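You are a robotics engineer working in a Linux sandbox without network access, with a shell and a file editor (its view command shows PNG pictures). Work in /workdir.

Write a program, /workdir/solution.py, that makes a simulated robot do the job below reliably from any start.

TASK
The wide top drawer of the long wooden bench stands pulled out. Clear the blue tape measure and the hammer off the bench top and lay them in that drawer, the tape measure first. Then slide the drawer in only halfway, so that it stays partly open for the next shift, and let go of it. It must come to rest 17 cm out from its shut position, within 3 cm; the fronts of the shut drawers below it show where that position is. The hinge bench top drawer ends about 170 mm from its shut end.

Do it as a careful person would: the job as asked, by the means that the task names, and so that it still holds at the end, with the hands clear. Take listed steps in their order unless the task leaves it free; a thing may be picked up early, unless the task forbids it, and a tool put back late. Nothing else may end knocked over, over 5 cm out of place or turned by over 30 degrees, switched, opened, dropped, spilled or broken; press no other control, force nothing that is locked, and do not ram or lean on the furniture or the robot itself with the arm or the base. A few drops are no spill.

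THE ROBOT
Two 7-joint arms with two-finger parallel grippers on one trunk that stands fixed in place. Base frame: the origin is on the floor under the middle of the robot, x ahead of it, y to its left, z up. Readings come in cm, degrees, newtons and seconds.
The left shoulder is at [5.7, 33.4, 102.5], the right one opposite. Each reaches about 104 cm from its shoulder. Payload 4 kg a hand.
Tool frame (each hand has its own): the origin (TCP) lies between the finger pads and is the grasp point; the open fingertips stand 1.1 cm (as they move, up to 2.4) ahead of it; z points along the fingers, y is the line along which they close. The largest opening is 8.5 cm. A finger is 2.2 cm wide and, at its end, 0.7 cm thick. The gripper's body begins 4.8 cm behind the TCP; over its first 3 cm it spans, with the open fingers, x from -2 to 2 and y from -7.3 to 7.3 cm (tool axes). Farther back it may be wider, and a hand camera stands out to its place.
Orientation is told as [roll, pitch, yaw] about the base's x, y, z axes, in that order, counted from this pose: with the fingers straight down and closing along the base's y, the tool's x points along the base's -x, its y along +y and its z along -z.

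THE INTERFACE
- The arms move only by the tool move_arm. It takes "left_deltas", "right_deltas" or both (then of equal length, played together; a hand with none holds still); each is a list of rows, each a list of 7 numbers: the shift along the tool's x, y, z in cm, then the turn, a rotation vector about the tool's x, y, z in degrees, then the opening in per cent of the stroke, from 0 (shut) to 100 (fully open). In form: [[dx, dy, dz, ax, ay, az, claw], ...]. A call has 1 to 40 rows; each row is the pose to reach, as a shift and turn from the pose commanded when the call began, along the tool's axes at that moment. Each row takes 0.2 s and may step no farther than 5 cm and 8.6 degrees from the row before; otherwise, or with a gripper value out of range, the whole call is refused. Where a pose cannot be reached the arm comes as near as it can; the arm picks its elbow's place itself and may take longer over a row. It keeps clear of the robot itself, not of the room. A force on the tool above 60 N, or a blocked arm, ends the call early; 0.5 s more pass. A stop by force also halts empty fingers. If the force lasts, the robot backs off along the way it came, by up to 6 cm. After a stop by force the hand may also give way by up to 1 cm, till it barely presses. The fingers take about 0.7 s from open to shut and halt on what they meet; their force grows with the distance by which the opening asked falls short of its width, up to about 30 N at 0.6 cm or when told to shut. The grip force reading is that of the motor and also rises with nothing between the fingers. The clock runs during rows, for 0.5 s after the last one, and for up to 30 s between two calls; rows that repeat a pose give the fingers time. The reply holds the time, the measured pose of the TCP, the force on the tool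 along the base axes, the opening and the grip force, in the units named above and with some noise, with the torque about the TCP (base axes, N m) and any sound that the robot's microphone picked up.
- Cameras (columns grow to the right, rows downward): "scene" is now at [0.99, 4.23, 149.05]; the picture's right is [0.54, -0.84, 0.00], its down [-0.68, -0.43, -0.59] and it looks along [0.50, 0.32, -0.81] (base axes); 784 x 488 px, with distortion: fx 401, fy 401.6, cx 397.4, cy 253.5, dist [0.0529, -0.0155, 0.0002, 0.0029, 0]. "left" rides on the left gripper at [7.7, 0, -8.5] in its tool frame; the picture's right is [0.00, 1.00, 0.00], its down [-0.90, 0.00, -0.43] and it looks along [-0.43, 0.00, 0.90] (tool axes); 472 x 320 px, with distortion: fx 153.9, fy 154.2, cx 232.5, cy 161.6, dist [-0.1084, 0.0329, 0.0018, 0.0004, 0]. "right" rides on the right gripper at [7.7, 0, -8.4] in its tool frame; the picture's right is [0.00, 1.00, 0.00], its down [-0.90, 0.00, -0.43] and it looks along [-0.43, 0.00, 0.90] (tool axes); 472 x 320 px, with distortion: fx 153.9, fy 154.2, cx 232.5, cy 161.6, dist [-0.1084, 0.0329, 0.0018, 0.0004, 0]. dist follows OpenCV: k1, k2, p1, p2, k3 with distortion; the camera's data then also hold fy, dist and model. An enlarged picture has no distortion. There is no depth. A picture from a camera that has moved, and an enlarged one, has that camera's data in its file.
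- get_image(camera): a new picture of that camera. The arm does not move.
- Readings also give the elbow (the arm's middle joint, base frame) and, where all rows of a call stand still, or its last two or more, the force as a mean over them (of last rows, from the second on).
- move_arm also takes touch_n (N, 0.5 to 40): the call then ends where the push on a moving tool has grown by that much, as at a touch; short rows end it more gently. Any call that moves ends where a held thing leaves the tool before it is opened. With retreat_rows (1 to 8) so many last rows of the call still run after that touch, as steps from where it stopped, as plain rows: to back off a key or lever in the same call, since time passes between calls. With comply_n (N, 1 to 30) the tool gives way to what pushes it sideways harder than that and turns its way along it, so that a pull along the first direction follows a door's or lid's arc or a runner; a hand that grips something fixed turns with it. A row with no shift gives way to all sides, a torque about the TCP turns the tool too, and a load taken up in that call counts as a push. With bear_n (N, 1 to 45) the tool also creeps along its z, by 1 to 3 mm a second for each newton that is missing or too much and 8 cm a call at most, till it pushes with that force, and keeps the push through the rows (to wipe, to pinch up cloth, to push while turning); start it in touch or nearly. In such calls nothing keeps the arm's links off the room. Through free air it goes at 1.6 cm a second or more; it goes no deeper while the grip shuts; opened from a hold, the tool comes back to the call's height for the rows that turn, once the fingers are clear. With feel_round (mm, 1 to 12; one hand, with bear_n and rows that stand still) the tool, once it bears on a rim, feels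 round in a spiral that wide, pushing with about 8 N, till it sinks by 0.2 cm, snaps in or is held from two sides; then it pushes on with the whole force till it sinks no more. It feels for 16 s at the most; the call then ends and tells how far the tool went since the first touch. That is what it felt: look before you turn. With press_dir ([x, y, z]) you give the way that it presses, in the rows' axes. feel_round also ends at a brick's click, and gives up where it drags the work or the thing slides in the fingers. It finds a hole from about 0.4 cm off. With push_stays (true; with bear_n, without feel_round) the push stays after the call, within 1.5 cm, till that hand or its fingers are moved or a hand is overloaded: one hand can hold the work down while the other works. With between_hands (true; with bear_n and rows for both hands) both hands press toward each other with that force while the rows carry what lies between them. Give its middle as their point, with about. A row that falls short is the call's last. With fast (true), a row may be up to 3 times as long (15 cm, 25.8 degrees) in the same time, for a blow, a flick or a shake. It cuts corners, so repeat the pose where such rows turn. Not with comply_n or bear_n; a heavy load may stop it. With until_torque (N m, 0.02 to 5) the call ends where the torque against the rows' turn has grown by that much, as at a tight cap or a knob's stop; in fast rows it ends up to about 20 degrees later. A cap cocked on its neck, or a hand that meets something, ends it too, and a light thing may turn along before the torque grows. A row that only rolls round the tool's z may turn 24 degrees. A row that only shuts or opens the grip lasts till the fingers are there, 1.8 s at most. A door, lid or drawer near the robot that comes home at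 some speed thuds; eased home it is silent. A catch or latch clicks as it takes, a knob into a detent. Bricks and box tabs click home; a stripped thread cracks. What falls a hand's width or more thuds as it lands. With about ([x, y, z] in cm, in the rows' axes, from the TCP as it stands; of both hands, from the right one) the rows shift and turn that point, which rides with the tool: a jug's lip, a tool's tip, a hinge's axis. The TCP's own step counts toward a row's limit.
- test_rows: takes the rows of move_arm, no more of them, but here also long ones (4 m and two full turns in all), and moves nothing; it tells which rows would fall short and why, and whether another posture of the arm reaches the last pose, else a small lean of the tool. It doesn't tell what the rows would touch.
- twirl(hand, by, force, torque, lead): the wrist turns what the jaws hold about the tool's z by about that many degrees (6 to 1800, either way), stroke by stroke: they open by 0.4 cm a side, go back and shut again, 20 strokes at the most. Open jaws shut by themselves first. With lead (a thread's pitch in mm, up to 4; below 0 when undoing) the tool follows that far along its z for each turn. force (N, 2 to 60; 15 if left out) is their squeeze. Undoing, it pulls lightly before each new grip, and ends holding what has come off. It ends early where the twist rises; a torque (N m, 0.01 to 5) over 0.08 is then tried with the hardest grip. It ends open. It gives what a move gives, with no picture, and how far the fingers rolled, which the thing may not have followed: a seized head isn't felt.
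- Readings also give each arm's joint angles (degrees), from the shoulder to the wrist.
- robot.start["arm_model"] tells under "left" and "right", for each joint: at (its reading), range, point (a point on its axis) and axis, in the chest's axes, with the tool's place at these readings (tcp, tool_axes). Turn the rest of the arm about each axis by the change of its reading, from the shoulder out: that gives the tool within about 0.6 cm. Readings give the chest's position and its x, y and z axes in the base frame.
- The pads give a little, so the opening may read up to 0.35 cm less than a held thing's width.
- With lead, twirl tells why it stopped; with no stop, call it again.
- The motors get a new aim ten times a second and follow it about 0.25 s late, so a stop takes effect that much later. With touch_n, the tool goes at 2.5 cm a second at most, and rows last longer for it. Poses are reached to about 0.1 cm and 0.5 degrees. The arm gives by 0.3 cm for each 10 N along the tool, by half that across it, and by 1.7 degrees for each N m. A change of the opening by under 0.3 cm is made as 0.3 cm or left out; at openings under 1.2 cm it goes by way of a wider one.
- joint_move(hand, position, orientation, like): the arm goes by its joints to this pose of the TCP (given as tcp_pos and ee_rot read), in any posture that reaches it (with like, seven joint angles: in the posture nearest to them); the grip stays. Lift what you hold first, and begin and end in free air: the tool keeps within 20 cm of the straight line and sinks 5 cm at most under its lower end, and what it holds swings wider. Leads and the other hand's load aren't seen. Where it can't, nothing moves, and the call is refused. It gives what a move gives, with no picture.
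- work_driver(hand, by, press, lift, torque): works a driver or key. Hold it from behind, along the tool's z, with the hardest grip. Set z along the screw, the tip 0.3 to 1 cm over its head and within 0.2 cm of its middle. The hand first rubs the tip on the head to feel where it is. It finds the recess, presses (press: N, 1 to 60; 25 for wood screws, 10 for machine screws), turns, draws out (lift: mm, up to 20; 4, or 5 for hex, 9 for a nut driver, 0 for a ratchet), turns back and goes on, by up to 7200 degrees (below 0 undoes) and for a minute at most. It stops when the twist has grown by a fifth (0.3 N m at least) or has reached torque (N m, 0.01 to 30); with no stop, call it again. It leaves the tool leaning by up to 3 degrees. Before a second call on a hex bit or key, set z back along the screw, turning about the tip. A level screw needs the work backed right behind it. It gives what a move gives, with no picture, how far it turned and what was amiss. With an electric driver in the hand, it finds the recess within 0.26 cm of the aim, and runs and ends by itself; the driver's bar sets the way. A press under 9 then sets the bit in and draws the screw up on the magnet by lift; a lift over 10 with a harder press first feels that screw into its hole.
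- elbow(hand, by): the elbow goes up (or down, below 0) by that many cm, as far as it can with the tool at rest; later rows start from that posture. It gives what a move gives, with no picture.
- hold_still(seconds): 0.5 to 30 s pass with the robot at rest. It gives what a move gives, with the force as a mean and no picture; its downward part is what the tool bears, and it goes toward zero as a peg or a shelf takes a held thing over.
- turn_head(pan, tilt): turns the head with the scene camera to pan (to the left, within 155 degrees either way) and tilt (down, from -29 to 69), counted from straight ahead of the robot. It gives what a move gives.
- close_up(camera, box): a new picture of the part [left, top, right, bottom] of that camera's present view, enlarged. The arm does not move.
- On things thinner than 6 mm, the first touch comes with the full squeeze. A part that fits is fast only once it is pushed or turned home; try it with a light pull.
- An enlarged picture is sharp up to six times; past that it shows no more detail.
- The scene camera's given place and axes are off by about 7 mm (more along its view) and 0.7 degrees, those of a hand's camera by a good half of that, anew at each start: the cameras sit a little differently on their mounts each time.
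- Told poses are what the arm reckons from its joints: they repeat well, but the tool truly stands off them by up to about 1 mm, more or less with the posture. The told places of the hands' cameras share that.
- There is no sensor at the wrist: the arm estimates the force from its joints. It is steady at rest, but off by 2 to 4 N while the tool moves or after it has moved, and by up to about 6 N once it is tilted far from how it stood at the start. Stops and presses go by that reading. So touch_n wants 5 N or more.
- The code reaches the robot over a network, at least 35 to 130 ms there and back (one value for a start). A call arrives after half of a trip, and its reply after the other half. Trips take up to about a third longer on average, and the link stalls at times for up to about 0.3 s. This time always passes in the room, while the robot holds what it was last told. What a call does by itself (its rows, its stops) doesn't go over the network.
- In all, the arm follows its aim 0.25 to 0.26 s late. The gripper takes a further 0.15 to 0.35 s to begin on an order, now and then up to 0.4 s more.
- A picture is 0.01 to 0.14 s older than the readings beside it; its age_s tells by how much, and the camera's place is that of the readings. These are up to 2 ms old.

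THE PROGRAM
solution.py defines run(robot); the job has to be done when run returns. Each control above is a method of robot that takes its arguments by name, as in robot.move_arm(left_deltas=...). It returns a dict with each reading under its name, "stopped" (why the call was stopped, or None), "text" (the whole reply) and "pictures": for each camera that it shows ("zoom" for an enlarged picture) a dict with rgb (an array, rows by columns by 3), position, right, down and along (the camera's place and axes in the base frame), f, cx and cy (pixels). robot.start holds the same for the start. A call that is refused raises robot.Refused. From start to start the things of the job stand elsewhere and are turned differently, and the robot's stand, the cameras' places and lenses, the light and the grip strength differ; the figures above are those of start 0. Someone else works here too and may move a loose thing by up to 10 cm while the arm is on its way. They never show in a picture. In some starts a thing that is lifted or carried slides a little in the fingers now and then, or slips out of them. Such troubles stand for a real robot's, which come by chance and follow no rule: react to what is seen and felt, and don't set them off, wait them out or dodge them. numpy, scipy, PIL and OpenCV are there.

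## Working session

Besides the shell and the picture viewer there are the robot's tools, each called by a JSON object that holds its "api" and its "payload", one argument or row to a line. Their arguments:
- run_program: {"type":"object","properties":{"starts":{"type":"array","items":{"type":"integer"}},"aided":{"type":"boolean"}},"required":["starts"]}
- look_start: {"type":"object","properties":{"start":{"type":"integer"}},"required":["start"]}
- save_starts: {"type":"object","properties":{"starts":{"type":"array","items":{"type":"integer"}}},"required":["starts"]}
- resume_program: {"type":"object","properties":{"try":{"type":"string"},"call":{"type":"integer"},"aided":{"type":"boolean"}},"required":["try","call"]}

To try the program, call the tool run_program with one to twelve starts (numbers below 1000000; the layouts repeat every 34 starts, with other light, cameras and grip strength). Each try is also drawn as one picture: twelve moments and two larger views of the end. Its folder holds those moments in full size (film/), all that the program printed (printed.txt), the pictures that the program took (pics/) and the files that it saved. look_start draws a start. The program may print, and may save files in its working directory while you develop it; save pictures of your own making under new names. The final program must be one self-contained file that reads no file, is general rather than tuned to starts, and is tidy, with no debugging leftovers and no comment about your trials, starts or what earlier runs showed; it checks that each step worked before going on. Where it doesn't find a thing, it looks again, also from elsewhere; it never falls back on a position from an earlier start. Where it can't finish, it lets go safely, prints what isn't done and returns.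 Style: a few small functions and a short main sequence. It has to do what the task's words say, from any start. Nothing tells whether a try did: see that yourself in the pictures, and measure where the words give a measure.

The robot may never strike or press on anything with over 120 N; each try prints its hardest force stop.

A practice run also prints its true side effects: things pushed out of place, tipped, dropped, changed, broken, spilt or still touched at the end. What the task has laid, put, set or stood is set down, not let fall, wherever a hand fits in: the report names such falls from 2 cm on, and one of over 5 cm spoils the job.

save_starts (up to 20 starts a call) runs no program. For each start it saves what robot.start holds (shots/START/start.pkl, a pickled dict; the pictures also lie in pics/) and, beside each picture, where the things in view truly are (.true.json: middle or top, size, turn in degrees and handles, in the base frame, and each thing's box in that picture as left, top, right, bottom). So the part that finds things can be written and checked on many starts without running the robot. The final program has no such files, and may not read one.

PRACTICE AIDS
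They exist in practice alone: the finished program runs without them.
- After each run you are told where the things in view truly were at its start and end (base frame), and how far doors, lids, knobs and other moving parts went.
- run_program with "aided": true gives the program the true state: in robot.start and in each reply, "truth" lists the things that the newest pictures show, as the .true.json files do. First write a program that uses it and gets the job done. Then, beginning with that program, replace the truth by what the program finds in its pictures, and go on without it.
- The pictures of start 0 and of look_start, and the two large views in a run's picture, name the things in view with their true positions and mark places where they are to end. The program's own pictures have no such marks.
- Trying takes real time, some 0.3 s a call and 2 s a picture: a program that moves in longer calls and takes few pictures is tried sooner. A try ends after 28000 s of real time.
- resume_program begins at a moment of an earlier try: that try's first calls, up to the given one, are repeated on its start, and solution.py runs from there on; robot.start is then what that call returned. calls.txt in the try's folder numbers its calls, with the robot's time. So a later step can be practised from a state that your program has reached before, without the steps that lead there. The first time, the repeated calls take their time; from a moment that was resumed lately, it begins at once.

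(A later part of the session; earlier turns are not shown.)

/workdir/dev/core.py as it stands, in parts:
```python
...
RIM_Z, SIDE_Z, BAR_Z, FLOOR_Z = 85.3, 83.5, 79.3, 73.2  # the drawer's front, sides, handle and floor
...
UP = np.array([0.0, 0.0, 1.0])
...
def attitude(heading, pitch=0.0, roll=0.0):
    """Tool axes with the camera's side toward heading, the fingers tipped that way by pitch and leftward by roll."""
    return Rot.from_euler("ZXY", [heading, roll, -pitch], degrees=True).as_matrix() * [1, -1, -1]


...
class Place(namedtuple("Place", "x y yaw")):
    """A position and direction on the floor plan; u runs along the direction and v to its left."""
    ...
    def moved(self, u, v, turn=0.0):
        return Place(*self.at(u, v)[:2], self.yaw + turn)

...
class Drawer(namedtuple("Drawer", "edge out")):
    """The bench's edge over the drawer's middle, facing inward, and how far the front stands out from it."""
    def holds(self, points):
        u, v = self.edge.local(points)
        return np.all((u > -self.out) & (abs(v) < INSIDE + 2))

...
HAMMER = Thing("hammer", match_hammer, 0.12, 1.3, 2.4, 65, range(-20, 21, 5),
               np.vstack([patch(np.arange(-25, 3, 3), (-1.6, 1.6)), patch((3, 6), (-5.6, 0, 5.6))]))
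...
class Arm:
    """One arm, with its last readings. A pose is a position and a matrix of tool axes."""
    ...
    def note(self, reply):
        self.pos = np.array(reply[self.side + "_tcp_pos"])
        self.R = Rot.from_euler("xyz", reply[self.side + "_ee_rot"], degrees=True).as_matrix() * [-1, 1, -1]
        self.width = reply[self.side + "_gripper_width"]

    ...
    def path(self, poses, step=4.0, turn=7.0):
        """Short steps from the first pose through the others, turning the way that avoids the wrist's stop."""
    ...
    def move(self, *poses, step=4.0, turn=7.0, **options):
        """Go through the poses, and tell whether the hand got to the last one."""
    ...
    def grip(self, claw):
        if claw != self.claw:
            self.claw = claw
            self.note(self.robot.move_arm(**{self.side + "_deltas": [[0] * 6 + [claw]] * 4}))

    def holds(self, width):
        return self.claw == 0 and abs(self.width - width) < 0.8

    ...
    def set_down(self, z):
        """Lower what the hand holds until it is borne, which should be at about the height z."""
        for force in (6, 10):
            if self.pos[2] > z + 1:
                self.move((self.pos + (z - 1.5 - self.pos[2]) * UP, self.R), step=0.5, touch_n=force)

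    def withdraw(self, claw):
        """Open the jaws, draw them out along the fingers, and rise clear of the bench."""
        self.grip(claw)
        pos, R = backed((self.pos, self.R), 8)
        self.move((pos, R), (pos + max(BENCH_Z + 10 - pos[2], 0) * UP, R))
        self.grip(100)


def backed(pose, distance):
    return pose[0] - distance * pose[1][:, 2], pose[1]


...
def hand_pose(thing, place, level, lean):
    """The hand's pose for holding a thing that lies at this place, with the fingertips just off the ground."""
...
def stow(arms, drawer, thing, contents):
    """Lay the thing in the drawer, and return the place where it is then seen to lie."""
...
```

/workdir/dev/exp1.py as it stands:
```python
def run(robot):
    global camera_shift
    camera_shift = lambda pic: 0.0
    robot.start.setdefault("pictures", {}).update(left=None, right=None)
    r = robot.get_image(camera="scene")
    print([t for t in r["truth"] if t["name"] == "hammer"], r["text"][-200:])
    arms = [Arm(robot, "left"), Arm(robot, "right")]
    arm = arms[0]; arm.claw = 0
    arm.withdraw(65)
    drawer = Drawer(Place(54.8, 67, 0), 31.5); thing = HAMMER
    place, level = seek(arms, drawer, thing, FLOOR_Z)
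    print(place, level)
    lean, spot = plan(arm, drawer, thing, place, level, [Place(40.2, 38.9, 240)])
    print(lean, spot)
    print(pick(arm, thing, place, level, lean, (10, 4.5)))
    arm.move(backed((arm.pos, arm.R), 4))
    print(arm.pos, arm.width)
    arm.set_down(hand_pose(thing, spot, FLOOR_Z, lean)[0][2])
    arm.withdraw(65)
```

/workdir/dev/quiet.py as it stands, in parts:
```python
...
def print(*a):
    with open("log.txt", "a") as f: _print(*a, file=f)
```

{"api": "resume_program", "payload": {
  "try": "012_start17",
  "call": 43,
  "aided": true
}}

```text
start 17: the program ran to its end; ended at 91 s after 12 calls; force stops 0; side effects: hammer was dropped, not set down; hammer was let fall 5 cm into its place; picture: runs/014_start17/film.png
truly, at the start (base frame, cm): tape measure middle [59.8, 51.6, 91.7], turned -120.0 degrees; hinge bench top drawer inside top [52.5, 67.0, 73.2], turned -90.0 degrees; hammer middle [65.2, 30.3, 91.5], turned -14.0 degrees; hinge bench top drawer middle [46.3, 67.0, 75.7], slid to 33.0 (shut 0.0, open 42.9); steel cup hinge middle [64.9, 15.0, 90.8], turned 153.0 degrees; steel butt hinge middle [65.0, 70.0, 90.4], turned 177.0 degrees; steel cup hinge middle [65.1, -10.9, 90.8], turned 46.0 degrees; steel butt hinge middle [70.0, 0.0, 90.4], turned 47.0 degrees
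truly, at the end (base frame, cm): tape measure middle [40.4, 38.8, 74.9], turned -120.0 degrees; hinge bench top drawer inside top [52.5, 67.0, 73.2], turned -90.0 degrees; hammer middle [60.7, 63.9, 91.6], turned -77.0 degrees; hinge bench top drawer middle [46.3, 67.0, 75.7], slid to 33.0 (shut 0.0, open 42.9); steel butt hinge middle [65.0, 70.0, 90.4], turned 177.0 degrees; steel cup hinge middle [72.0, 75.1, 90.8], turned 91.0 degrees; steel cup hinge middle [64.9, 15.0, 90.8], turned 153.0 degrees
truly, parts that move: hinge bench top drawer slides from 0 (shut) to 429 (open) mm: 330 at the start, 330 to 330 on the way, 330 at the end; hinge bench third drawer slides from 0 (shut) to 429 (open) mm: 0 at the start, 0 to 0 on the way, 0 at the end
4 83.7 [72.75 28.52 99.09] 2.44 35.2 [-9.3 -0.1 -0.4] (0, [96.2, 99.4]) None
8 85.3 [ 71.05  31.91 100.73] 2.39 35.7 [-9.4  0.  -0.2] (3, [97.2, 101.3]) None
12 86.8 [ 68.05  38.51 100.9 ] 2.39 35.3 [-9.3  0.  -0.2] (3, [97.5, 101.5]) None
16 88.2 [ 65.17  44.99 100.86] 2.39 35.3 [-9.3 -0.   0.6] (5, [95.7, 101.5]) None
20 89.7 [ 62.34  51.61 100.83] 2.39 35.5 [-9.4 -0.   1. ] (7, [94.9, 101.4]) None
24 91.1 [ 57.05  54.86 100.9 ] 0.0 28.4 [-10.4  -3.6   7.7] (0, [90.0, 93.2]) stopped in row 4 (left hand): the held thing left the tool; the commanded pose is now the measured one
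```

```bash
cd /workdir/dev; cat > exp3.py <<'E'

def show(robot, arm, r, tag):
    p = robot.get_image(camera="left")
    h = next((t for t in p["truth"] if t["name"] == "hammer"), None)
    if h:
        c, g = np.array(h["centre"]), np.array(h["handles"][0]); d = (c - g); d /= np.linalg.norm(d)
        print(tag, r["t"], arm.pos, arm.width, r["left_finger_force"], "centre", np.round(arm.R.T @ (c - arm.pos), 1), "tilt", h["tilt"], "z rel", np.round(np.array(h["foot_top_z"]) - arm.pos[2], 1), r["left_ft_torque"], r["stopped"])
def run(robot):
    global camera_shift
    camera_shift = lambda pic: 0.0
    robot.start.setdefault("pictures", {}).update(left=None, right=None)
    arms = [Arm(robot, "left"), Arm(robot, "right")]
    arm = arms[0]; arm.claw = 0
    show(robot, arm, robot.start, "grip")
    def go(d):
        rows = [[*(arm.R.T @ np.array(d)) * k / 4, 0, 0, 0, 0] for k in range(1, 5)]
        r = robot.move_arm(left_deltas=np.array(rows).tolist()); arm.note(r); show(robot, arm, r, "move"); return r["stopped"]
    go([0, 0, 6])
    for k in range(6):
        r = robot.hold_still(seconds=3); arm.note(r); show(robot, arm, r, "hold")
    for k in range(12):
        if go([0, 8 * (-1) ** k, 0]): break
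E
cat core.py exp3.py > ../solution.py
```

```text
(no output)
```

{"api": "resume_program", "payload": {
  "try": "012_start17",
  "call": 43,
  "aided": true
}}

```text
start 17: the program ran to its end; ended at 123 s after 39 calls; force stops 0; side effects: hammer is still touched; picture: runs/015_start17/film.png
truly, at the start (base frame, cm): tape measure middle [59.8, 51.6, 91.7], turned -120.0 degrees; hinge bench top drawer inside top [52.5, 67.0, 73.2], turned -90.0 degrees; hammer middle [65.2, 30.3, 91.5], turned -14.0 degrees; hinge bench top drawer middle [46.3, 67.0, 75.7], slid to 33.0 (shut 0.0, open 42.9); steel cup hinge middle [64.9, 15.0, 90.8], turned 153.0 degrees; steel butt hinge middle [65.0, 70.0, 90.4], turned 177.0 degrees; steel cup hinge middle [65.1, -10.9, 90.8], turned 46.0 degrees; steel butt hinge middle [70.0, 0.0, 90.4], turned 47.0 degrees
truly, at the end (base frame, cm): tape measure middle [40.4, 38.8, 74.9], turned -120.0 degrees; hinge bench top drawer inside top [52.5, 67.0, 73.2], turned -90.0 degrees; hammer middle [64.9, 30.1, 96.3], turned -12.0 degrees; hinge bench top drawer middle [46.3, 67.0, 75.7], slid to 33.0 (shut 0.0, open 42.9); steel cup hinge middle [64.9, 15.0, 90.8], turned 153.0 degrees; stack of paper middle [95.0, 20.0, 91.2], turned -170.0 degrees; steel butt hinge middle [70.0, 0.0, 90.4], turned 47.0 degrees; steel cup hinge middle [104.9, 43.1, 90.8], turned 130.0 degrees; steel cup hinge middle [84.8, -7.1, 90.8], turned -174.0 degrees; steel cup hinge middle [65.1, -10.9, 90.8], turned 46.0 degrees; steel butt hinge middle [65.0, 70.0, 90.4], turned 177.0 degrees
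truly, parts that move: hinge bench top drawer slides from 0 (shut) to 429 (open) mm: 330 at the start, 330 to 330 on the way, 330 at the end
grip 82.3 [73.82 28.33 92.78] 2.44 35.7 centre [-9.3 -0.1 -0.4] tilt 0 z rel [-2.9  0.3] [-0.1, -0.21, -0.2] None
move 83.7 [73.87 28.3  98.84] 2.44 35.8 centre [-9.4 -0.  -0.2] tilt 2 z rel [-3.2  0.5] [0.19, -0.02, 0.1] None
hold 87.3 [73.87 28.3  98.79] 2.44 35.5 centre [-9.4 -0.  -0.3] tilt 2 z rel [-3.3  0.5] [0.16, -0.1, 0.14] None
hold 91.0 [73.87 28.3  98.79] 2.44 36.1 centre [-9.4 -0.  -0.3] tilt 2 z rel [-3.3  0.5] [0.16, -0.09, 0.15] None
hold 94.6 [73.87 28.3  98.79] 2.44 35.4 centre [-9.4 -0.  -0.3] tilt 2 z rel [-3.3  0.5] [0.16, -0.1, 0.15] None
hold 98.2 [73.87 28.3  98.79] 2.44 35.8 centre [-9.4 -0.  -0.3] tilt 2 z rel [-3.3  0.5] [0.16, -0.1, 0.13] None
hold 101.8 [73.87 28.3  98.79] 2.44 35.5 centre [-9.4 -0.  -0.3] tilt 2 z rel [-3.3  0.5] [0.16, -0.09, 0.14] None
hold 105.4 [73.87 28.3  98.79] 2.44 35.5 centre [-9.4 -0.  -0.3] tilt 2 z rel [-3.3  0.5] [0.17, -0.09, 0.14] None
move 106.9 [73.87 36.29 98.73] 2.44 35.9 centre [-9.4 -0.  -0.2] tilt 2 z rel [-3.3  0.5] [0.06, -0.19, -0.02] None
move 108.4 [73.86 28.34 98.68] 2.44 35.6 centre [-9.3  0.  -0.3] tilt 2 z rel [-3.3  0.5] [-0.05, -0.15, 0.01] None
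move 110.0 [73.89 36.27 98.69] 2.39 35.3 centre [-9.4  0.   0.6] tilt 6 z rel [-5.3  0.8] [-0.02, -0.19, -0.03] None
move 111.4 [73.87 28.29 98.71] 2.39 35.6 centre [-9.4  0.1  0.7] tilt 6 z rel [-5.3  0.8] [-0.08, -0.13, -0.1] None
move 112.8 [73.89 36.28 98.72] 2.39 36.3 centre [-9.4  0.   0.7] tilt 6 z rel [-5.4  0.8] [0.3, -0.25, -0.11] None
move 114.4 [73.79 28.35 98.63] 2.39 36.0 centre [-9.4  0.1  0.6] tilt 6 z rel [-5.3  0.8] [0.17, 0.05, -0.03] None
move 115.8 [73.94 36.27 98.63] 2.39 35.8 centre [-9.5  0.   0.7] tilt 6 z rel [-5.3  0.8] [0.23, -0.45, -0.03] None
move 117.2 [73.87 28.39 98.63] 2.39 35.8 centre [-9.4  0.1  0.7] tilt 6 z rel [-5.3  0.8] [0.01, -0.25, -0.06] None
move 118.6 [73.94 36.25 98.6 ] 2.39 35.7 centre [-9.5  0.   0.6] tilt 6 z rel [-5.4  0.8] [0.23, -0.31, -0.15] None
move 120.2 [73.87 28.28 98.63] 2.39 35.7 centre [-9.5  0.1  0.7] tilt 6 z rel [-5.4  0.8] [-0.04, -0.07, -0.04] None
move 121.6 [73.86 36.31 98.6 ] 2.39 36.3 centre [-9.4  0.1  0.6] tilt 6 z rel [-5.4  0.8] [-0.05, -0.13, -0.15] None
move 123.0 [73.87 28.32 98.6 ] 2.39 35.3 centre [-9.4  0.1  0.7] tilt 6 z rel [-5.4  0.8] [-0.3, -0.22, -0.15] None
```

```bash
cd /workdir/dev; tail -3 ../runs/014_start17/calls.txt; cat > exp4.py <<'E'

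def run(robot):
    global camera_shift
    camera_shift = lambda pic: 0.0
    robot.start.setdefault("pictures", {}).update(left=None, right=None)
    arms = [Arm(robot, "left"), Arm(robot, "right")]
    arm = arms[0]; arm.claw = 0
    arm.withdraw(65)
    drawer = Drawer(Place(54.8, 66.6, 0), 31.5)
    print(stow(arms, drawer, HAMMER, [Place(40.2, 38.9, 240)]))
E
cat core.py exp4.py > ../solution.py
```

```text
53 89.7 s get_image
54 91.1 s move_arm
55 91.2 s get_image
```

{"api": "resume_program", "payload": {
  "try": "014_start17",
  "call": 54,
  "aided": true
}}

```text
start 17: the program ran to its end; ended at 99 s after 5 calls; force stops 0; side effects: hammer was dropped, not set down; hammer was let fall 25 cm into its place; picture: runs/016_start17/film.png
truly, at the start (base frame, cm): tape measure middle [59.8, 51.6, 91.7], turned -120.0 degrees; hinge bench top drawer inside top [52.5, 67.0, 73.2], turned -90.0 degrees; hammer middle [65.2, 30.3, 91.5], turned -14.0 degrees; hinge bench top drawer middle [46.3, 67.0, 75.7], slid to 33.0 (shut 0.0, open 42.9); steel cup hinge middle [64.9, 15.0, 90.8], turned 153.0 degrees; steel butt hinge middle [65.0, 70.0, 90.4], turned 177.0 degrees; steel cup hinge middle [65.1, -10.9, 90.8], turned 46.0 degrees; steel butt hinge middle [70.0, 0.0, 90.4], turned 47.0 degrees
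truly, at the end (base frame, cm): tape measure middle [40.4, 38.8, 74.9], turned -120.0 degrees; hinge bench top drawer inside top [52.5, 67.0, 73.2], turned -90.0 degrees; hammer middle [45.5, 66.1, 74.2], turned -90.0 degrees; hinge bench top drawer middle [46.3, 67.0, 75.7], slid to 33.03 (shut 0.0, open 42.9); steel butt hinge middle [65.0, 70.0, 90.4], turned 177.0 degrees; steel cup hinge middle [64.9, 15.0, 90.8], turned 153.0 degrees; steel cup hinge middle [72.0, 75.1, 90.8], turned 91.0 degrees
truly, parts that move: hinge bench top drawer slides from 0 (shut) to 429 (open) mm: 330 at the start, 330 to 330.3 on the way, 330.3 at the end
Place(x=np.float64(46.16), y=np.float64(56.05), yaw=np.float64(268.0))
```

```bash
cd /workdir/dev; grep -n "PICK hammer" -B2 ../runs/012_start22/log.txt | cut -c1-200; grep -n "" ../runs/012_start22/calls.txt | sed -n 24,34p; cat > exp5.py <<'E'

def show(robot, arm, r, tag):
    p = robot.get_image(camera="left")
    h = next((t for t in p["truth"] if t["name"] == "hammer"), None)
    if h:
        print(tag, r["t"], arm.width, "centre", np.round(arm.R.T @ (np.array(h["centre"]) - arm.pos), 1), "tilt", h["tilt"], "z rel", np.round(np.array(h["foot_top_z"]) - arm.pos[2], 1), r["stopped"])
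def run(robot):
    global camera_shift
    camera_shift = lambda pic: 0.0
    robot.start.setdefault("pictures", {}).update(left=None, right=None)
    arms = [Arm(robot, "left"), Arm(robot, "right")]
    arm = arms[0]; arm.claw = 0
    show(robot, arm, robot.start, "grip")
    h, ro, p = Rot.from_matrix(arm.R * [1, -1, -1]).as_euler("ZXY", degrees=True)
    A = (arm.pos + 8 * UP, arm.R); B = (np.array([arm.pos[0] - 8, arm.pos[1] + 16, arm.pos[2] + 8]), attitude(h - 60, -p, ro))
    for k in range(16):
        steps = arm.path([(arm.pos, arm.R), (A, B)[k % 2]], 2, 5)
        rows = [[*arm.R.T @ (pos - arm.pos), *Rot.from_matrix(arm.R.T @ R).as_rotvec(degrees=True), 0] for pos, R in steps]
        r = robot.move_arm(left_deltas=np.array(rows).tolist()); arm.note(r); show(robot, arm, r, k)
        if r["stopped"]: break
E
cat core.py exp5.py > ../solution.py
```

```text
44-  68.0    l n9 [79.5, 27.3, 92.8] a[-12,15,0] F[0.8, 1.9, -0.9] T[-0.22, 0.2, -0.13] w 5.52 q[1, 56, -9, 41, 6, 69, 6] 
45-  70.0    l n4 [79.5, 27.3, 93.0] a[-12,15,-0] F[2.0, 2.8, 0.1] T[-0.25, -0.11, 0.07] w 2.43 q[0, 55, -9, 42, 6, 68, 6] 
46:  70.0 PICK hammer True
24:24 60.5 s move_arm
25:25 60.7 s close_up
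26:26 62.1 s move_arm
27:27 62.2 s close_up
28:28 64.7 s move_arm
29:29 65.5 s move_arm
30:30 68.0 s move_arm
31:31 70.0 s move_arm
32:32 78.6 s move_arm
33:33 80.1 s move_arm
34:34 82.2 s move_arm
```

{"api": "resume_program", "payload": {
  "try": "012_start17",
  "call": 43,
  "aided": true
}}

```text
start 17: the program ran to its end; ended at 95 s after 11 calls; force stops 0; side effects: hammer was dropped, not set down; hammer was let fall 5 cm into its place; picture: runs/017_start17/film.png
truly, at the start (base frame, cm): tape measure middle [59.8, 51.6, 91.7], turned -120.0 degrees; hinge bench top drawer inside top [52.5, 67.0, 73.2], turned -90.0 degrees; hammer middle [65.2, 30.3, 91.5], turned -14.0 degrees; hinge bench top drawer middle [46.3, 67.0, 75.7], slid to 33.0 (shut 0.0, open 42.9); steel cup hinge middle [64.9, 15.0, 90.8], turned 153.0 degrees; steel butt hinge middle [65.0, 70.0, 90.4], turned 177.0 degrees; steel cup hinge middle [65.1, -10.9, 90.8], turned 46.0 degrees; steel butt hinge middle [70.0, 0.0, 90.4], turned 47.0 degrees
truly, at the end (base frame, cm): tape measure middle [40.4, 38.8, 74.9], turned -120.0 degrees; hinge bench top drawer inside top [52.5, 67.0, 73.2], turned -90.0 degrees; hammer middle [64.7, 50.9, 91.6], turned -57.0 degrees; hinge bench top drawer middle [46.3, 67.0, 75.7], slid to 33.0 (shut 0.0, open 42.9); steel cup hinge middle [64.9, 15.0, 90.8], turned 153.0 degrees; steel butt hinge middle [65.0, 70.0, 90.4], turned 177.0 degrees; stack of paper middle [95.0, 20.0, 91.2], turned -170.0 degrees; steel cup hinge middle [72.0, 75.1, 90.8], turned 91.0 degrees; steel cup hinge middle [104.9, 43.1, 90.8], turned 130.0 degrees; steel butt hinge middle [70.0, 0.0, 90.4], turned 47.0 degrees
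truly, parts that move: hinge bench top drawer slides from 0 (shut) to 429 (open) mm: 330 at the start, 330 to 330 on the way, 330 at the end
grip 82.3 2.44 centre [-9.3 -0.1 -0.4] tilt 0 z rel [-2.9  0.3] None
0 84.0 2.44 centre [-9.3 -0.1 -0.4] tilt 0 z rel [-2.8  0.4] None
1 87.2 2.44 centre [-9.4 -0.1 -0.5] tilt 0 z rel [-3.   0.3] None
2 90.4 2.39 centre [-9.4  0.1  0.6] tilt 6 z rel [-5.5  0.9] None
3 94.0 2.39 centre [-9.5 -0.   2.1] tilt 12 z rel [-8.5  1.2] None
4 95.2 0.0 centre [-11.8  -3.    7.4] tilt 0 z rel [-10.9  -7.8] stopped in row 3 (left hand): the held thing left the tool; the commanded pose is now the measured one
```

{"api": "resume_program", "payload": {
  "try": "012_start22",
  "call": 31,
  "aided": true
}}

```text
start 22: the program ran to its end; ended at 96 s after 17 calls; force stops 0; side effects: hammer was dropped, not set down; hammer was let fall 6 cm into its place; picture: runs/018_start22/film.png
truly, at the start (base frame, cm): tape measure middle [64.8, 46.6, 91.7], turned -120.0 degrees; hinge bench top drawer inside top [57.5, 62.0, 73.2], turned -90.0 degrees; hammer middle [70.7, 29.3, 91.5], turned -12.0 degrees; hinge bench top drawer middle [51.3, 62.0, 75.7], slid to 33.0 (shut 0.0, open 42.9); steel cup hinge middle [69.9, 10.0, 90.8], turned 153.0 degrees; steel butt hinge middle [75.0, -5.0, 90.4], turned 47.0 degrees; steel cup hinge middle [70.1, -15.9, 90.8], turned 46.0 degrees
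truly, at the end (base frame, cm): tape measure middle [42.4, 33.2, 74.9], turned -120.0 degrees; hinge bench top drawer inside top [57.5, 62.0, 73.2], turned -90.0 degrees; hammer middle [69.8, 39.5, 91.5], turned -19.0 degrees; hinge bench top drawer middle [51.3, 62.0, 75.7], slid to 33.0 (shut 0.0, open 42.9); steel cup hinge middle [69.9, 10.0, 90.8], turned 153.0 degrees; stack of paper middle [100.0, 15.0, 91.2], turned -170.0 degrees; steel butt hinge middle [70.0, 65.0, 90.4], turned 177.0 degrees; steel cup hinge middle [109.9, 38.1, 90.8], turned 130.0 degrees; steel cup hinge middle [77.0, 70.1, 90.8], turned 91.0 degrees; steel butt hinge middle [75.0, -5.0, 90.4], turned 47.0 degrees
truly, parts that move: hinge bench top drawer slides from 0 (shut) to 429 (open) mm: 330 at the start, 330 to 330 on the way, 330 at the end; hinge bench third drawer slides from 0 (shut) to 429 (open) mm: 0 at the start, 0 to 0 on the way, 0 at the end
grip 70.0 2.43 centre [-9.1 -0.1 -1. ] tilt 0 z rel [-3.   0.1] None
0 72.6 2.43 centre [-9.  -0.1 -0.8] tilt 1 z rel [-3.2  0.2] None
1 76.5 2.43 centre [-9.  -0.  -0.9] tilt 1 z rel [-3.4  0.3] None
2 79.7 2.43 centre [-9.1  0.  -0.8] tilt 1 z rel [-3.4  0.3] None
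3 82.9 2.43 centre [-9.1  0.  -0.8] tilt 1 z rel [-3.5  0.3] None
4 86.2 2.4 centre [-9.2  0.   0. ] tilt 6 z rel [-5.4  0.6] None
5 89.4 2.4 centre [-9.1  0.   0. ] tilt 6 z rel [-5.6  0.6] None
6 93.5 2.4 centre [-9.3  0.1  0.8] tilt 9 z rel [-7.1  0.8] None
7 95.4 0.0 centre [-10.5  -0.6   7. ] tilt 0 z rel [-11.   -7.9] stopped in row 6 (left hand): the held thing left the tool; the commanded pose is now the measured one
```

```bash
cd /workdir/dev; cat > exp6.py <<'E'

def ham(robot):
    for cam in ("left", "scene"):
        h = next((t for t in robot.get_image(camera=cam)["truth"] if t["name"] == "hammer"), None)
        if h: return h
def run(robot):
    global camera_shift
    camera_shift = lambda pic: 0.0
    robot.start.setdefault("pictures", {}).update(left=None, right=None)
    arm = Arm(robot, "left"); arm.claw = 65
    for off, deeper, pitch in CASES:
        h = ham(robot)
        if h["centre"][2] < 90: print("gone"); return
        place = Place(*h["centre"][:2], h["yaw"]).moved(off, 0.3)
        pos, R = hand_pose(HAMMER, place, 90, (0, pitch, 0)); pos = pos - deeper * UP
        arm.move(backed((pos, R), 6), (pos, R), step=2); arm.grip(0)
        A = (np.array([68, 32, pos[2] + 8]), attitude(-15, pitch)); B = (np.array([66, 48, pos[2] + 8]), attitude(-75, pitch))
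        out = []
        for k in range(9):
            poses = [(arm.pos + 8 * UP, arm.R), A] if k == 0 else [(A, B)[k % 2]]
            arm.move(*poses, step=2, turn=5)
            if not arm.holds(2.4): out.append("DROP"); break
            if k % 2 == 0:
                h = ham(robot); zr = np.array(h["foot_top_z"]) - arm.pos[2]
                out.append(f"{arm.width} t{h['tilt']} {zr[0]:.1f}/{zr[1]:.1f}")
        else:
            arm.set_down(pos[2] + 0.5)
        print(off, deeper, pitch, " | ".join(out))
        arm.grip(65); arm.move((arm.pos + 7 * UP, arm.R))
E
(cat core.py; echo "CASES = [(8.5, 0, 10), (7.5, 0, 10), (10.5, 0, 10), (9.5, 0, 10), (9.5, 0.3, 10), (8.5, 0.3, 10), (6.5, 0, 10), (9.5, 0, 0)]"; cat exp6.py) > ../solution.py
```

```text
(no output)
```

{"api": "resume_program", "payload": {
  "try": "012_start17",
  "call": 41,
  "aided": true
}}

```text
start 17: the program ran to its end; ended at 342 s after 147 calls; force stops 0; side effects: none; picture: runs/019_start17/film.png
truly, at the start (base frame, cm): tape measure middle [59.8, 51.6, 91.7], turned -120.0 degrees; hinge bench top drawer inside top [52.5, 67.0, 73.2], turned -90.0 degrees; hammer middle [65.2, 30.3, 91.5], turned -14.0 degrees; hinge bench top drawer middle [46.3, 67.0, 75.7], slid to 33.0 (shut 0.0, open 42.9); steel cup hinge middle [64.9, 15.0, 90.8], turned 153.0 degrees; steel butt hinge middle [65.0, 70.0, 90.4], turned 177.0 degrees; steel cup hinge middle [65.1, -10.9, 90.8], turned 46.0 degrees; steel butt hinge middle [70.0, 0.0, 90.4], turned 47.0 degrees
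truly, at the end (base frame, cm): tape measure middle [40.4, 38.8, 74.9], turned -120.0 degrees; hinge bench top drawer inside top [52.5, 67.0, 73.2], turned -90.0 degrees; hammer middle [58.8, 34.5, 91.5], turned -15.0 degrees; hinge bench top drawer middle [46.3, 67.0, 75.7], slid to 33.0 (shut 0.0, open 42.9); steel cup hinge middle [64.9, 15.0, 90.8], turned 153.0 degrees; stack of paper middle [95.0, 20.0, 91.2], turned -170.0 degrees; steel butt hinge middle [70.0, 0.0, 90.4], turned 47.0 degrees; steel butt hinge middle [65.0, 70.0, 90.4], turned 177.0 degrees; steel cup hinge middle [104.9, 43.1, 90.8], turned 130.0 degrees; steel cup hinge middle [84.8, -7.1, 90.8], turned -174.0 degrees; steel cup hinge middle [72.0, 75.1, 90.8], turned 91.0 degrees; steel cup hinge middle [65.1, -10.9, 90.8], turned 46.0 degrees
truly, parts that move: hinge bench top drawer slides from 0 (shut) to 429 (open) mm: 330 at the start, 330 to 330 on the way, 330 at the end; hinge bench third drawer slides from 0 (shut) to 429 (open) mm: 0 at the start, 0 to 0 on the way, 0 at the end
8.5 0 10 2.37 t3 -3.3/0.7 | 2.23 t30 -7.9/11.0 | 2.28 t53 -9.8/17.3 | 2.28 t53 -9.8/17.3 | 2.28 t53 -9.8/17.3
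7.5 0 10 DROP
10.5 0 10 2.48 t15 -9.9/1.3 | 2.48 t18 -11.2/1.5 | 2.48 t17 -11.2/1.6 | 2.48 t22 -13.5/1.3 | DROP
9.5 0 10 2.44 t1 -3.0/0.4 | 2.44 t0 -3.0/0.3 | 2.44 t0 -3.0/0.4 | 2.44 t2 -3.5/0.6 | 2.44 t3 -3.6/0.5
9.5 0.3 10 2.44 t0 -2.7/0.5 | 2.44 t1 -2.9/0.5 | 2.39 t11 -7.5/1.5 | 2.39 t10 -7.4/1.6 | 2.37 t15 -9.2/2.1
8.5 0.3 10 2.39 t1 -2.8/0.6 | 2.28 t19 -6.5/7.2 | 2.28 t30 -7.7/11.1 | 2.28 t30 -7.7/11.1 | 2.28 t31 -7.7/11.3
6.5 0 10 2.28 t1 -3.0/0.5 | 2.28 t1 -3.0/0.5 | 2.28 t1 -2.9/0.4 | 2.28 t38 -8.2/14.0 | 2.28 t41 -8.8/14.5
9.5 0 0 2.44 t1 -3.2/0.5 | 2.39 t4 -4.4/0.7 | 2.39 t4 -4.3/0.7 | 2.39 t4 -4.4/0.7 | 2.39 t4 -4.4/0.8
```

```bash
cd /workdir/dev; for s in 011_start4 012_start14; do t=$(grep "PICK hammer" ../runs/$s/log.txt | head -1 | awk '{print $1}'); grep -B2 " $t s" ../runs/$s/calls.txt; done; (cat core.py; echo "CASES = [(9.8, 0, 10), (8.6, 0, 10), (9.2, 0, 10), (9.2, 0, 10)]"; cat exp6.py) > ../solution.py
```

```text
29 66.2 s move_arm
30 69.1 s move_arm
31 71.3 s move_arm
29 64.7 s move_arm
30 67.4 s move_arm
31 69.4 s move_arm
```

{"api": "resume_program", "payload": {
  "try": "011_start4",
  "call": 29,
  "aided": true
}}

```text
start 4: the program ran to its end; ended at 220 s after 80 calls; force stops 0; side effects: none; picture: runs/020_start4/film.png
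truly, at the start (base frame, cm): tape measure middle [64.8, 46.6, 91.7], turned -120.0 degrees; hinge bench top drawer inside top [57.5, 62.0, 73.2], turned -90.0 degrees; hammer middle [69.8, 31.4, 91.5], turned -11.0 degrees; hinge bench top drawer middle [51.3, 62.0, 75.7], slid to 33.0 (shut 0.0, open 42.9); steel cup hinge middle [69.9, 10.0, 90.8], turned 153.0 degrees; steel cup hinge middle [70.1, -15.9, 90.8], turned 46.0 degrees; steel butt hinge middle [75.0, -5.0, 90.4], turned 47.0 degrees; steel butt hinge middle [70.0, 65.0, 90.4], turned 177.0 degrees
truly, at the end (base frame, cm): tape measure middle [42.2, 33.6, 74.9], turned -118.0 degrees; hinge bench top drawer inside top [57.5, 62.0, 73.2], turned -90.0 degrees; hammer middle [59.4, 34.2, 91.3], turned -15.0 degrees; hinge bench top drawer middle [51.3, 62.0, 75.7], slid to 32.98 (shut 0.0, open 42.9); steel cup hinge middle [69.9, 10.0, 90.8], turned 153.0 degrees; steel butt hinge middle [70.0, 65.0, 90.4], turned 177.0 degrees; stack of paper middle [100.0, 15.0, 91.2], turned -170.0 degrees; steel butt hinge middle [75.0, -5.0, 90.4], turned 47.0 degrees; steel cup hinge middle [77.0, 70.1, 90.8], turned 91.0 degrees; steel cup hinge middle [109.9, 38.1, 90.8], turned 130.0 degrees
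truly, parts that move: hinge bench top drawer slides from 0 (shut) to 429 (open) mm: 330 at the start, 329.8 to 330 on the way, 329.8 at the end; hinge bench third drawer slides from 0 (shut) to 429 (open) mm: 0 at the start, 0 to 0 on the way, 0 at the end
9.8 0 10 2.46 t1 -3.1/0.3 | 2.46 t1 -3.6/0.3 | 2.46 t2 -3.9/0.4 | 2.46 t2 -3.9/0.4 | 2.46 t3 -4.3/0.6
8.6 0 10 2.42 t1 -3.4/0.3 | 2.42 t1 -3.5/0.4 | 2.38 t2 -3.6/0.5 | 2.38 t2 -3.5/0.4 | 2.38 t2 -3.7/0.4
9.2 0 10 2.42 t1 -3.4/0.3 | 2.42 t1 -3.4/0.3 | 2.42 t1 -3.5/0.3 | 2.42 t2 -3.6/0.4 | 2.42 t1 -3.4/0.3
9.2 0 10 2.42 t1 -3.5/0.3 | 2.42 t2 -3.7/0.4 | 2.42 t2 -3.7/0.5 | 2.42 t2 -3.6/0.4 | 2.42 t2 -3.7/0.5
```

{"api": "resume_program", "payload": {
  "try": "012_start14",
  "call": 29,
  "aided": true
}}

```text
start 14: the program ran to its end; ended at 219 s after 80 calls; force stops 0; side effects: none; picture: runs/021_start14/film.png
truly, at the start (base frame, cm): tape measure middle [64.8, 46.6, 91.7], turned -120.0 degrees; hinge bench top drawer inside top [57.5, 62.0, 73.2], turned -90.0 degrees; hammer middle [69.7, 21.0, 91.5], turned -1.0 degrees; hinge bench top drawer middle [51.3, 62.0, 75.7], slid to 33.0 (shut 0.0, open 42.9); steel cup hinge middle [69.9, 10.0, 90.8], turned 153.0 degrees; steel cup hinge middle [70.1, -15.9, 90.8], turned 46.0 degrees
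truly, at the end (base frame, cm): tape measure middle [42.7, 33.9, 74.9], turned -119.0 degrees; hinge bench top drawer inside top [57.5, 62.0, 73.2], turned -90.0 degrees; hammer middle [59.3, 34.3, 91.3], turned -15.0 degrees; hinge bench top drawer middle [51.3, 62.0, 75.7], slid to 33.0 (shut 0.0, open 42.9); steel cup hinge middle [69.9, 10.0, 90.8], turned 153.0 degrees; steel butt hinge middle [70.0, 65.0, 90.4], turned 177.0 degrees; stack of paper middle [100.0, 15.0, 91.2], turned -170.0 degrees; steel butt hinge middle [75.0, -5.0, 90.4], turned 47.0 degrees; steel cup hinge middle [77.0, 70.1, 90.8], turned 91.0 degrees; steel cup hinge middle [109.9, 38.1, 90.8], turned 130.0 degrees
truly, parts that move: hinge bench top drawer slides from 0 (shut) to 429 (open) mm: 330 at the start, 330 to 330 on the way, 330 at the end; hinge bench third drawer slides from 0 (shut) to 429 (open) mm: 0 at the start, 0 to 0 on the way, 0 at the end
9.8 0 10 2.43 t14 -9.5/1.4 | 2.43 t16 -10.3/1.6 | 2.43 t17 -10.5/1.6 | 2.43 t17 -10.8/1.6 | 2.43 t18 -11.0/1.8
8.6 0 10 2.4 t2 -3.7/0.5 | 2.37 t3 -3.8/0.6 | 2.37 t3 -3.7/0.6 | 2.37 t3 -3.6/0.6 | 2.37 t3 -3.6/0.6
9.2 0 10 2.43 t1 -3.6/0.3 | 2.4 t4 -4.3/0.6 | 2.4 t4 -4.5/0.8 | 2.4 t5 -4.8/0.7 | 2.4 t6 -5.2/0.8
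9.2 0 10 2.4 t2 -3.9/0.4 | 2.4 t4 -4.4/0.5 | 2.4 t5 -4.8/0.7 | 2.4 t5 -4.9/0.7 | 2.4 t5 -5.2/0.7
```

```bash
cd /workdir/dev; sed -i 's/    arm.move(backed((arm.pos, arm.R), 4))/    arm.move(backed((arm.pos, arm.R), LIFT), step=2); print([t for t in robot.get_image(camera="left")["truth"] if t["name"] == "hammer"]); arm.move(hand_pose(thing, spot, FLOOR_Z + 2.5, lean), step=2)/' exp1.py; (cat core.py; echo "LIFT = 8"; cat exp1.py) > ../solution.py
```

```text
(no output)
```

{"api": "resume_program", "payload": {
  "try": "012_start17",
  "call": 44,
  "aided": true
}}

```text
start 17: the program ran to its end; ended at 125 s after 23 calls; force stops 0; side effects: hammer was dropped, not set down; hammer was let fall 22 cm into its place; picture: runs/022_start17/film.png
truly, at the start (base frame, cm): tape measure middle [59.8, 51.6, 91.7], turned -120.0 degrees; hinge bench top drawer inside top [52.5, 67.0, 73.2], turned -90.0 degrees; hammer middle [65.2, 30.3, 91.5], turned -14.0 degrees; hinge bench top drawer middle [46.3, 67.0, 75.7], slid to 33.0 (shut 0.0, open 42.9); steel cup hinge middle [64.9, 15.0, 90.8], turned 153.0 degrees; steel butt hinge middle [65.0, 70.0, 90.4], turned 177.0 degrees; steel cup hinge middle [65.1, -10.9, 90.8], turned 46.0 degrees; steel butt hinge middle [70.0, 0.0, 90.4], turned 47.0 degrees
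truly, at the end (base frame, cm): tape measure middle [40.5, 38.8, 74.9], turned -120.0 degrees; hinge bench top drawer inside top [52.6, 67.0, 73.2], turned -90.0 degrees; hammer middle [42.1, 66.3, 74.2], turned -103.0 degrees; hinge bench top drawer middle [46.4, 67.0, 75.7], slid to 32.95 (shut 0.0, open 42.9); steel butt hinge middle [65.0, 70.0, 90.4], turned 177.0 degrees; steel cup hinge middle [72.0, 75.1, 90.8], turned 91.0 degrees
truly, parts that move: hinge bench top drawer slides from 0 (shut) to 429 (open) mm: 330 at the start, 329.1 to 331 on the way, 329.5 at the end; hinge bench third drawer slides from 0 (shut) to 429 (open) mm: 0 at the start, 0 to 0 on the way, 0 at the end
[{'name': 'hammer', 'centre': [42.9, 65.8, 74.2], 'size': [31.0, 10.6, 3.1], 'yaw': -102.0, 'tilt': 173, 'foot_top_z': [72.0, 76.5], 'handles': [[44.3, 72.7, 74.5]]}] taken
Place(x=np.float64(41.489999999999995), y=np.float64(55.730000000000004), yaw=np.float64(256.0)) 73.2
(0, 0, 0) Place(x=np.float64(40.449999999999996), y=np.float64(55.0), yaw=270)
True
[{'name': 'hammer', 'centre': [42.1, 66.3, 74.2], 'size': [31.0, 10.6, 3.1], 'yaw': -103.0, 'tilt': 173, 'foot_top_z': [72.0, 76.5], 'handles': [[43.6, 73.1, 74.5]]}]
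[40.43 55.03 78.36] 0.0
```

```bash
cd /workdir/runs/022_start17; ls pics | tail -12; python -c "
from PIL import Image
import glob
f=sorted(glob.glob('pics/*.png'))[-4:]
ims=[Image.open(x).convert('RGB').resize((700,476)) for x in f]
m=Image.new('RGB',(1400,952))
for k,i in enumerate(ims): m.paste(i,(700*(k%2),476*(k//2)))
m.save('/workdir/dev/a.png'); print(f)"
```

```text
060_scene.json
060_scene.png
066_zoom.json
066_zoom.png
070_zoom.json
070_zoom.png
072_zoom.json
072_zoom.png
080_left.json
080_left.png
['pics/066_zoom.png', 'pics/070_zoom.png', 'pics/072_zoom.png', 'pics/080_left.png']
```

View /workdir/dev/a.png

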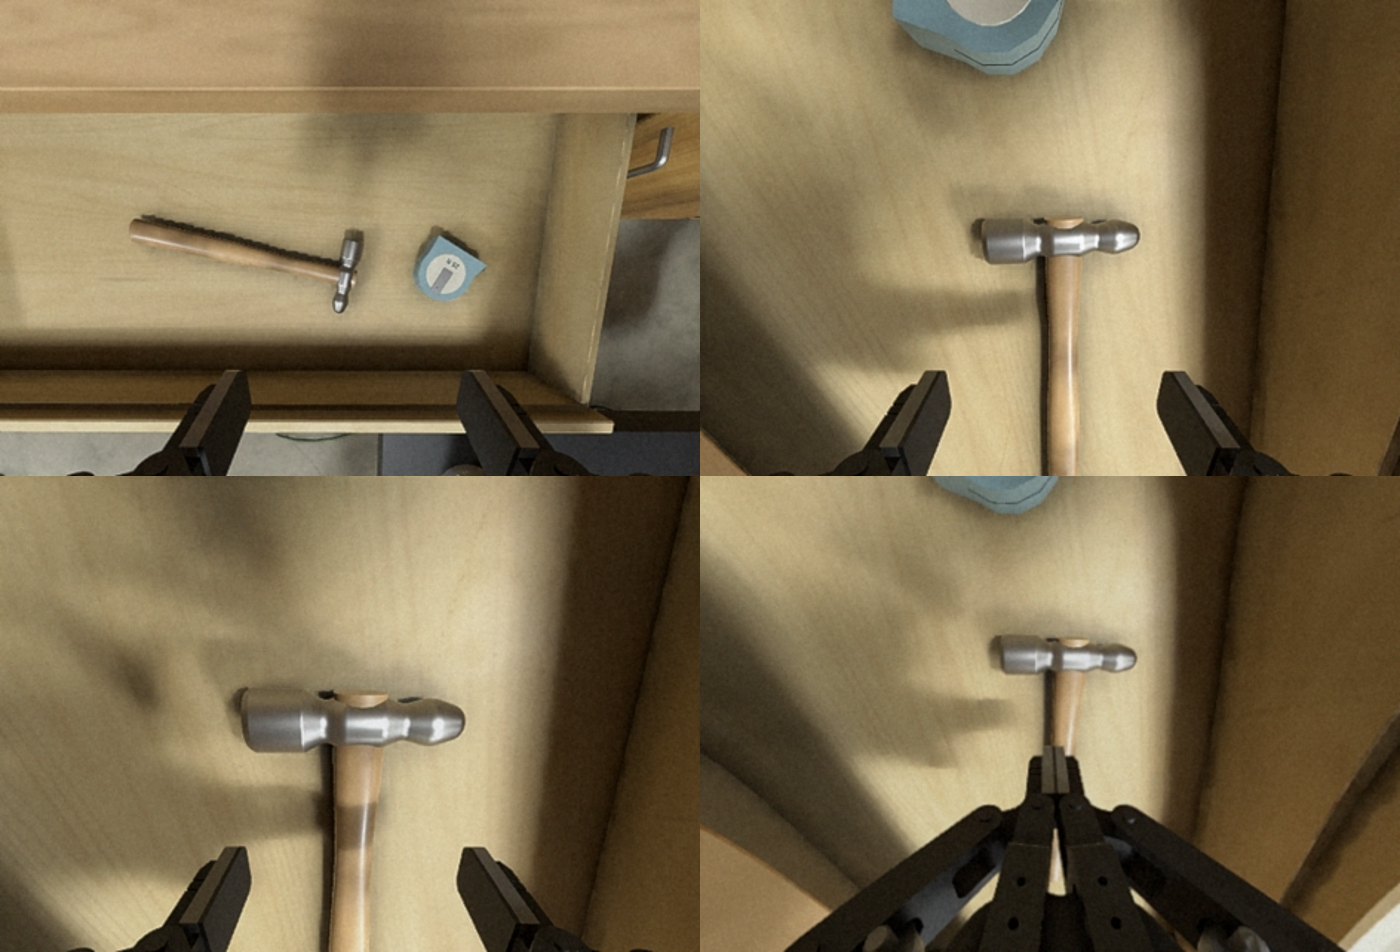

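```bash
cd /workdir/dev; cat > exp7.py <<'E'

def ham(robot):
    for cam in ("left", "scene"):
        h = next((t for t in robot.get_image(camera=cam)["truth"] if t["name"] == "hammer"), None)
        if h: return h
def run(robot):
    global camera_shift
    camera_shift = lambda pic: 0.0
    robot.start.setdefault("pictures", {}).update(left=None, right=None)
    arm = Arm(robot, "left"); arm.claw = 65
    for k in range(3):
        h = ham(robot)
        place = Place(*h["centre"][:2], h["yaw"]).moved(9.0, 0.3 if h["tilt"] < 90 else -0.3)
        pos, R = hand_pose(HAMMER, place, FLOOR_Z, (0, 0, 0)); pos = pos - 0.35 * UP
        arm.grip(65); arm.move((np.append(pos[:2], arm.pos[2]), R)); arm.move(backed((pos, R), 4)); arm.move((pos, R), step=1); arm.grip(0)
        print(h, arm.pos, arm.width, robot.hold_still(seconds=0.5)["left_force"])
        for dz in (3, 8):
            arm.move((pos + dz * UP, R), step=2); print(dz, arm.pos, arm.width, ham(robot))
        if arm.holds(2.4):
            arm.move((pos + 2.5 * UP, R), step=2); arm.set_down(pos[2]); print("down", arm.pos); arm.withdraw(65); return
E
cat core.py exp7.py > ../solution.py
```

```text
(no output)
```

{"api": "resume_program", "payload": {
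  "try": "012_start17",
  "call": 44,
  "aided": true
}}

```text
start 17: the program ran to its end; ended at 109 s after 15 calls; force stops 0; side effects: none; picture: runs/023_start17/film.png
truly, at the start (base frame, cm): tape measure middle [59.8, 51.6, 91.7], turned -120.0 degrees; hinge bench top drawer inside top [52.5, 67.0, 73.2], turned -90.0 degrees; hammer middle [65.2, 30.3, 91.5], turned -14.0 degrees; hinge bench top drawer middle [46.3, 67.0, 75.7], slid to 33.0 (shut 0.0, open 42.9); steel cup hinge middle [64.9, 15.0, 90.8], turned 153.0 degrees; steel butt hinge middle [65.0, 70.0, 90.4], turned 177.0 degrees; steel cup hinge middle [65.1, -10.9, 90.8], turned 46.0 degrees; steel butt hinge middle [70.0, 0.0, 90.4], turned 47.0 degrees
truly, at the end (base frame, cm): tape measure middle [40.4, 38.8, 74.9], turned -120.0 degrees; hinge bench top drawer inside top [52.5, 67.0, 73.2], turned -90.0 degrees; hammer middle [41.7, 64.2, 74.8], turned -91.0 degrees; hinge bench top drawer middle [46.3, 67.0, 75.7], slid to 33.05 (shut 0.0, open 42.9); steel butt hinge middle [65.0, 70.0, 90.4], turned 177.0 degrees; steel cup hinge middle [72.0, 75.1, 90.8], turned 91.0 degrees
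truly, parts that move: hinge bench top drawer slides from 0 (shut) to 429 (open) mm: 330 at the start, 330 to 330.7 on the way, 330.5 at the end; hinge bench third drawer slides from 0 (shut) to 429 (open) mm: 0 at the start, 0 to 0 on the way, 0 at the end
{'name': 'hammer', 'centre': [41.3, 64.2, 74.8], 'size': [31.0, 10.6, 3.1], 'yaw': -91.0, 'tilt': 0, 'foot_top_z': [73.2, 76.3], 'handles': [[41.4, 71.1, 74.5]]} [41.38 55.17 75.57] 2.39 [-2.2, -0.9, -0.1]
3 [41.45 55.27 78.43] 2.39 {'name': 'hammer', 'centre': [41.6, 64.3, 77.7], 'size': [31.0, 10.6, 3.1], 'yaw': -90.0, 'tilt': 1, 'foot_top_z': [76.0, 79.4], 'handles': [[41.7, 71.3, 77.4]]}
8 [41.47 55.18 83.62] 2.39 {'name': 'hammer', 'centre': [41.7, 64.2, 82.8], 'size': [31.0, 10.6, 3.1], 'yaw': -91.0, 'tilt': 0, 'foot_top_z': [81.2, 84.4], 'handles': [[41.8, 71.2, 82.5]]}
down [41.43 55.22 75.58]
```

```bash
cd /workdir/dev; sed -i 's/        if arm.holds(2.4):/        if k == 0: arm.move((pos + 12 * UP, R)); arm.grip(65); continue\n        if arm.holds(2.4):/' exp7.py; cat core.py exp7.py > ../solution.py
```

```text
(no output)
```

{"api": "resume_program", "payload": {
  "try": "012_start17",
  "call": 44,
  "aided": true
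}}

```text
start 17: the program ran to its end; ended at 121 s after 28 calls; force stops 0; side effects: hammer was dropped, not set down; hammer was let fall 11 cm into its place; picture: runs/024_start17/film.png
truly, at the start (base frame, cm): tape measure middle [59.8, 51.6, 91.7], turned -120.0 degrees; hinge bench top drawer inside top [52.5, 67.0, 73.2], turned -90.0 degrees; hammer middle [65.2, 30.3, 91.5], turned -14.0 degrees; hinge bench top drawer middle [46.3, 67.0, 75.7], slid to 33.0 (shut 0.0, open 42.9); steel cup hinge middle [64.9, 15.0, 90.8], turned 153.0 degrees; steel butt hinge middle [65.0, 70.0, 90.4], turned 177.0 degrees; steel cup hinge middle [65.1, -10.9, 90.8], turned 46.0 degrees; steel butt hinge middle [70.0, 0.0, 90.4], turned 47.0 degrees
truly, at the end (base frame, cm): tape measure middle [40.5, 38.8, 74.9], turned -120.0 degrees; hinge bench top drawer inside top [52.5, 67.0, 73.2], turned -90.0 degrees; hammer middle [42.5, 64.7, 74.8], turned -90.0 degrees; hinge bench top drawer middle [46.3, 67.0, 75.7], slid to 32.99 (shut 0.0, open 42.9); steel butt hinge middle [65.0, 70.0, 90.4], turned 177.0 degrees; steel cup hinge middle [72.0, 75.1, 90.8], turned 91.0 degrees
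truly, parts that move: hinge bench top drawer slides from 0 (shut) to 429 (open) mm: 330 at the start, 329.9 to 331.2 on the way, 329.9 at the end; hinge bench third drawer slides from 0 (shut) to 429 (open) mm: 0 at the start, 0 to 0 on the way, 0 at the end
{'name': 'hammer', 'centre': [40.5, 64.1, 86.5], 'size': [31.0, 10.6, 3.1], 'yaw': -91.0, 'tilt': 1, 'foot_top_z': [84.8, 88.2], 'handles': [[40.6, 71.1, 86.2]]} [40.64 55.12 75.56] 2.44 [-1.3, 0.9, 1.1]
3 [40.59 55.05 78.5 ] 2.44 {'name': 'hammer', 'centre': [40.9, 64.7, 77.7], 'size': [31.0, 10.6, 3.1], 'yaw': -91.0, 'tilt': 0, 'foot_top_z': [76.1, 79.3], 'handles': [[41.1, 71.7, 77.4]]}
8 [40.7  55.13 83.5 ] 2.44 {'name': 'hammer', 'centre': [41.1, 64.7, 82.6], 'size': [31.0, 10.6, 3.1], 'yaw': -92.0, 'tilt': 0, 'foot_top_z': [80.9, 84.3], 'handles': [[41.3, 71.7, 82.3]]}
{'name': 'hammer', 'centre': [41.4, 64.6, 74.8], 'size': [31.0, 10.6, 3.1], 'yaw': -91.0, 'tilt': 0, 'foot_top_z': [73.2, 76.3], 'handles': [[41.6, 71.6, 74.5]]} [41.57 55.64 75.51] 2.39 [-1.3, -1.5, -0.5]
3 [41.55 55.59 78.58] 2.39 {'name': 'hammer', 'centre': [41.7, 64.6, 77.8], 'size': [31.0, 10.6, 3.1], 'yaw': -91.0, 'tilt': 1, 'foot_top_z': [76.0, 79.5], 'handles': [[41.8, 71.6, 77.4]]}
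8 [41.49 55.57 83.5 ] 2.39 {'name': 'hammer', 'centre': [41.7, 64.6, 82.7], 'size': [31.0, 10.6, 3.1], 'yaw': -91.0, 'tilt': 0, 'foot_top_z': [81.1, 84.4], 'handles': [[41.8, 71.6, 82.5]]}
down [41.59 55.6  77.66]
```

```bash
cd /workdir/dev; grep -n "STOWED hammer" ../runs/011_start4/log.txt; sed -n 31,40p ../runs/011_start4/calls.txt; sed -i 's/for dz in (3, 8):/for dz in (5,):/' exp7.py; cat core.py exp7.py > ../solution.py
```

```text
57:  93.4 STOWED hammer
31 71.3 s move_arm
32 80.7 s move_arm
33 82.3 s move_arm
34 84.4 s move_arm
35 86.4 s move_arm
36 88.2 s move_arm
37 90.2 s move_arm
38 93.4 s move_arm
39 93.5 s close_up
40 98.0 s move_arm
```

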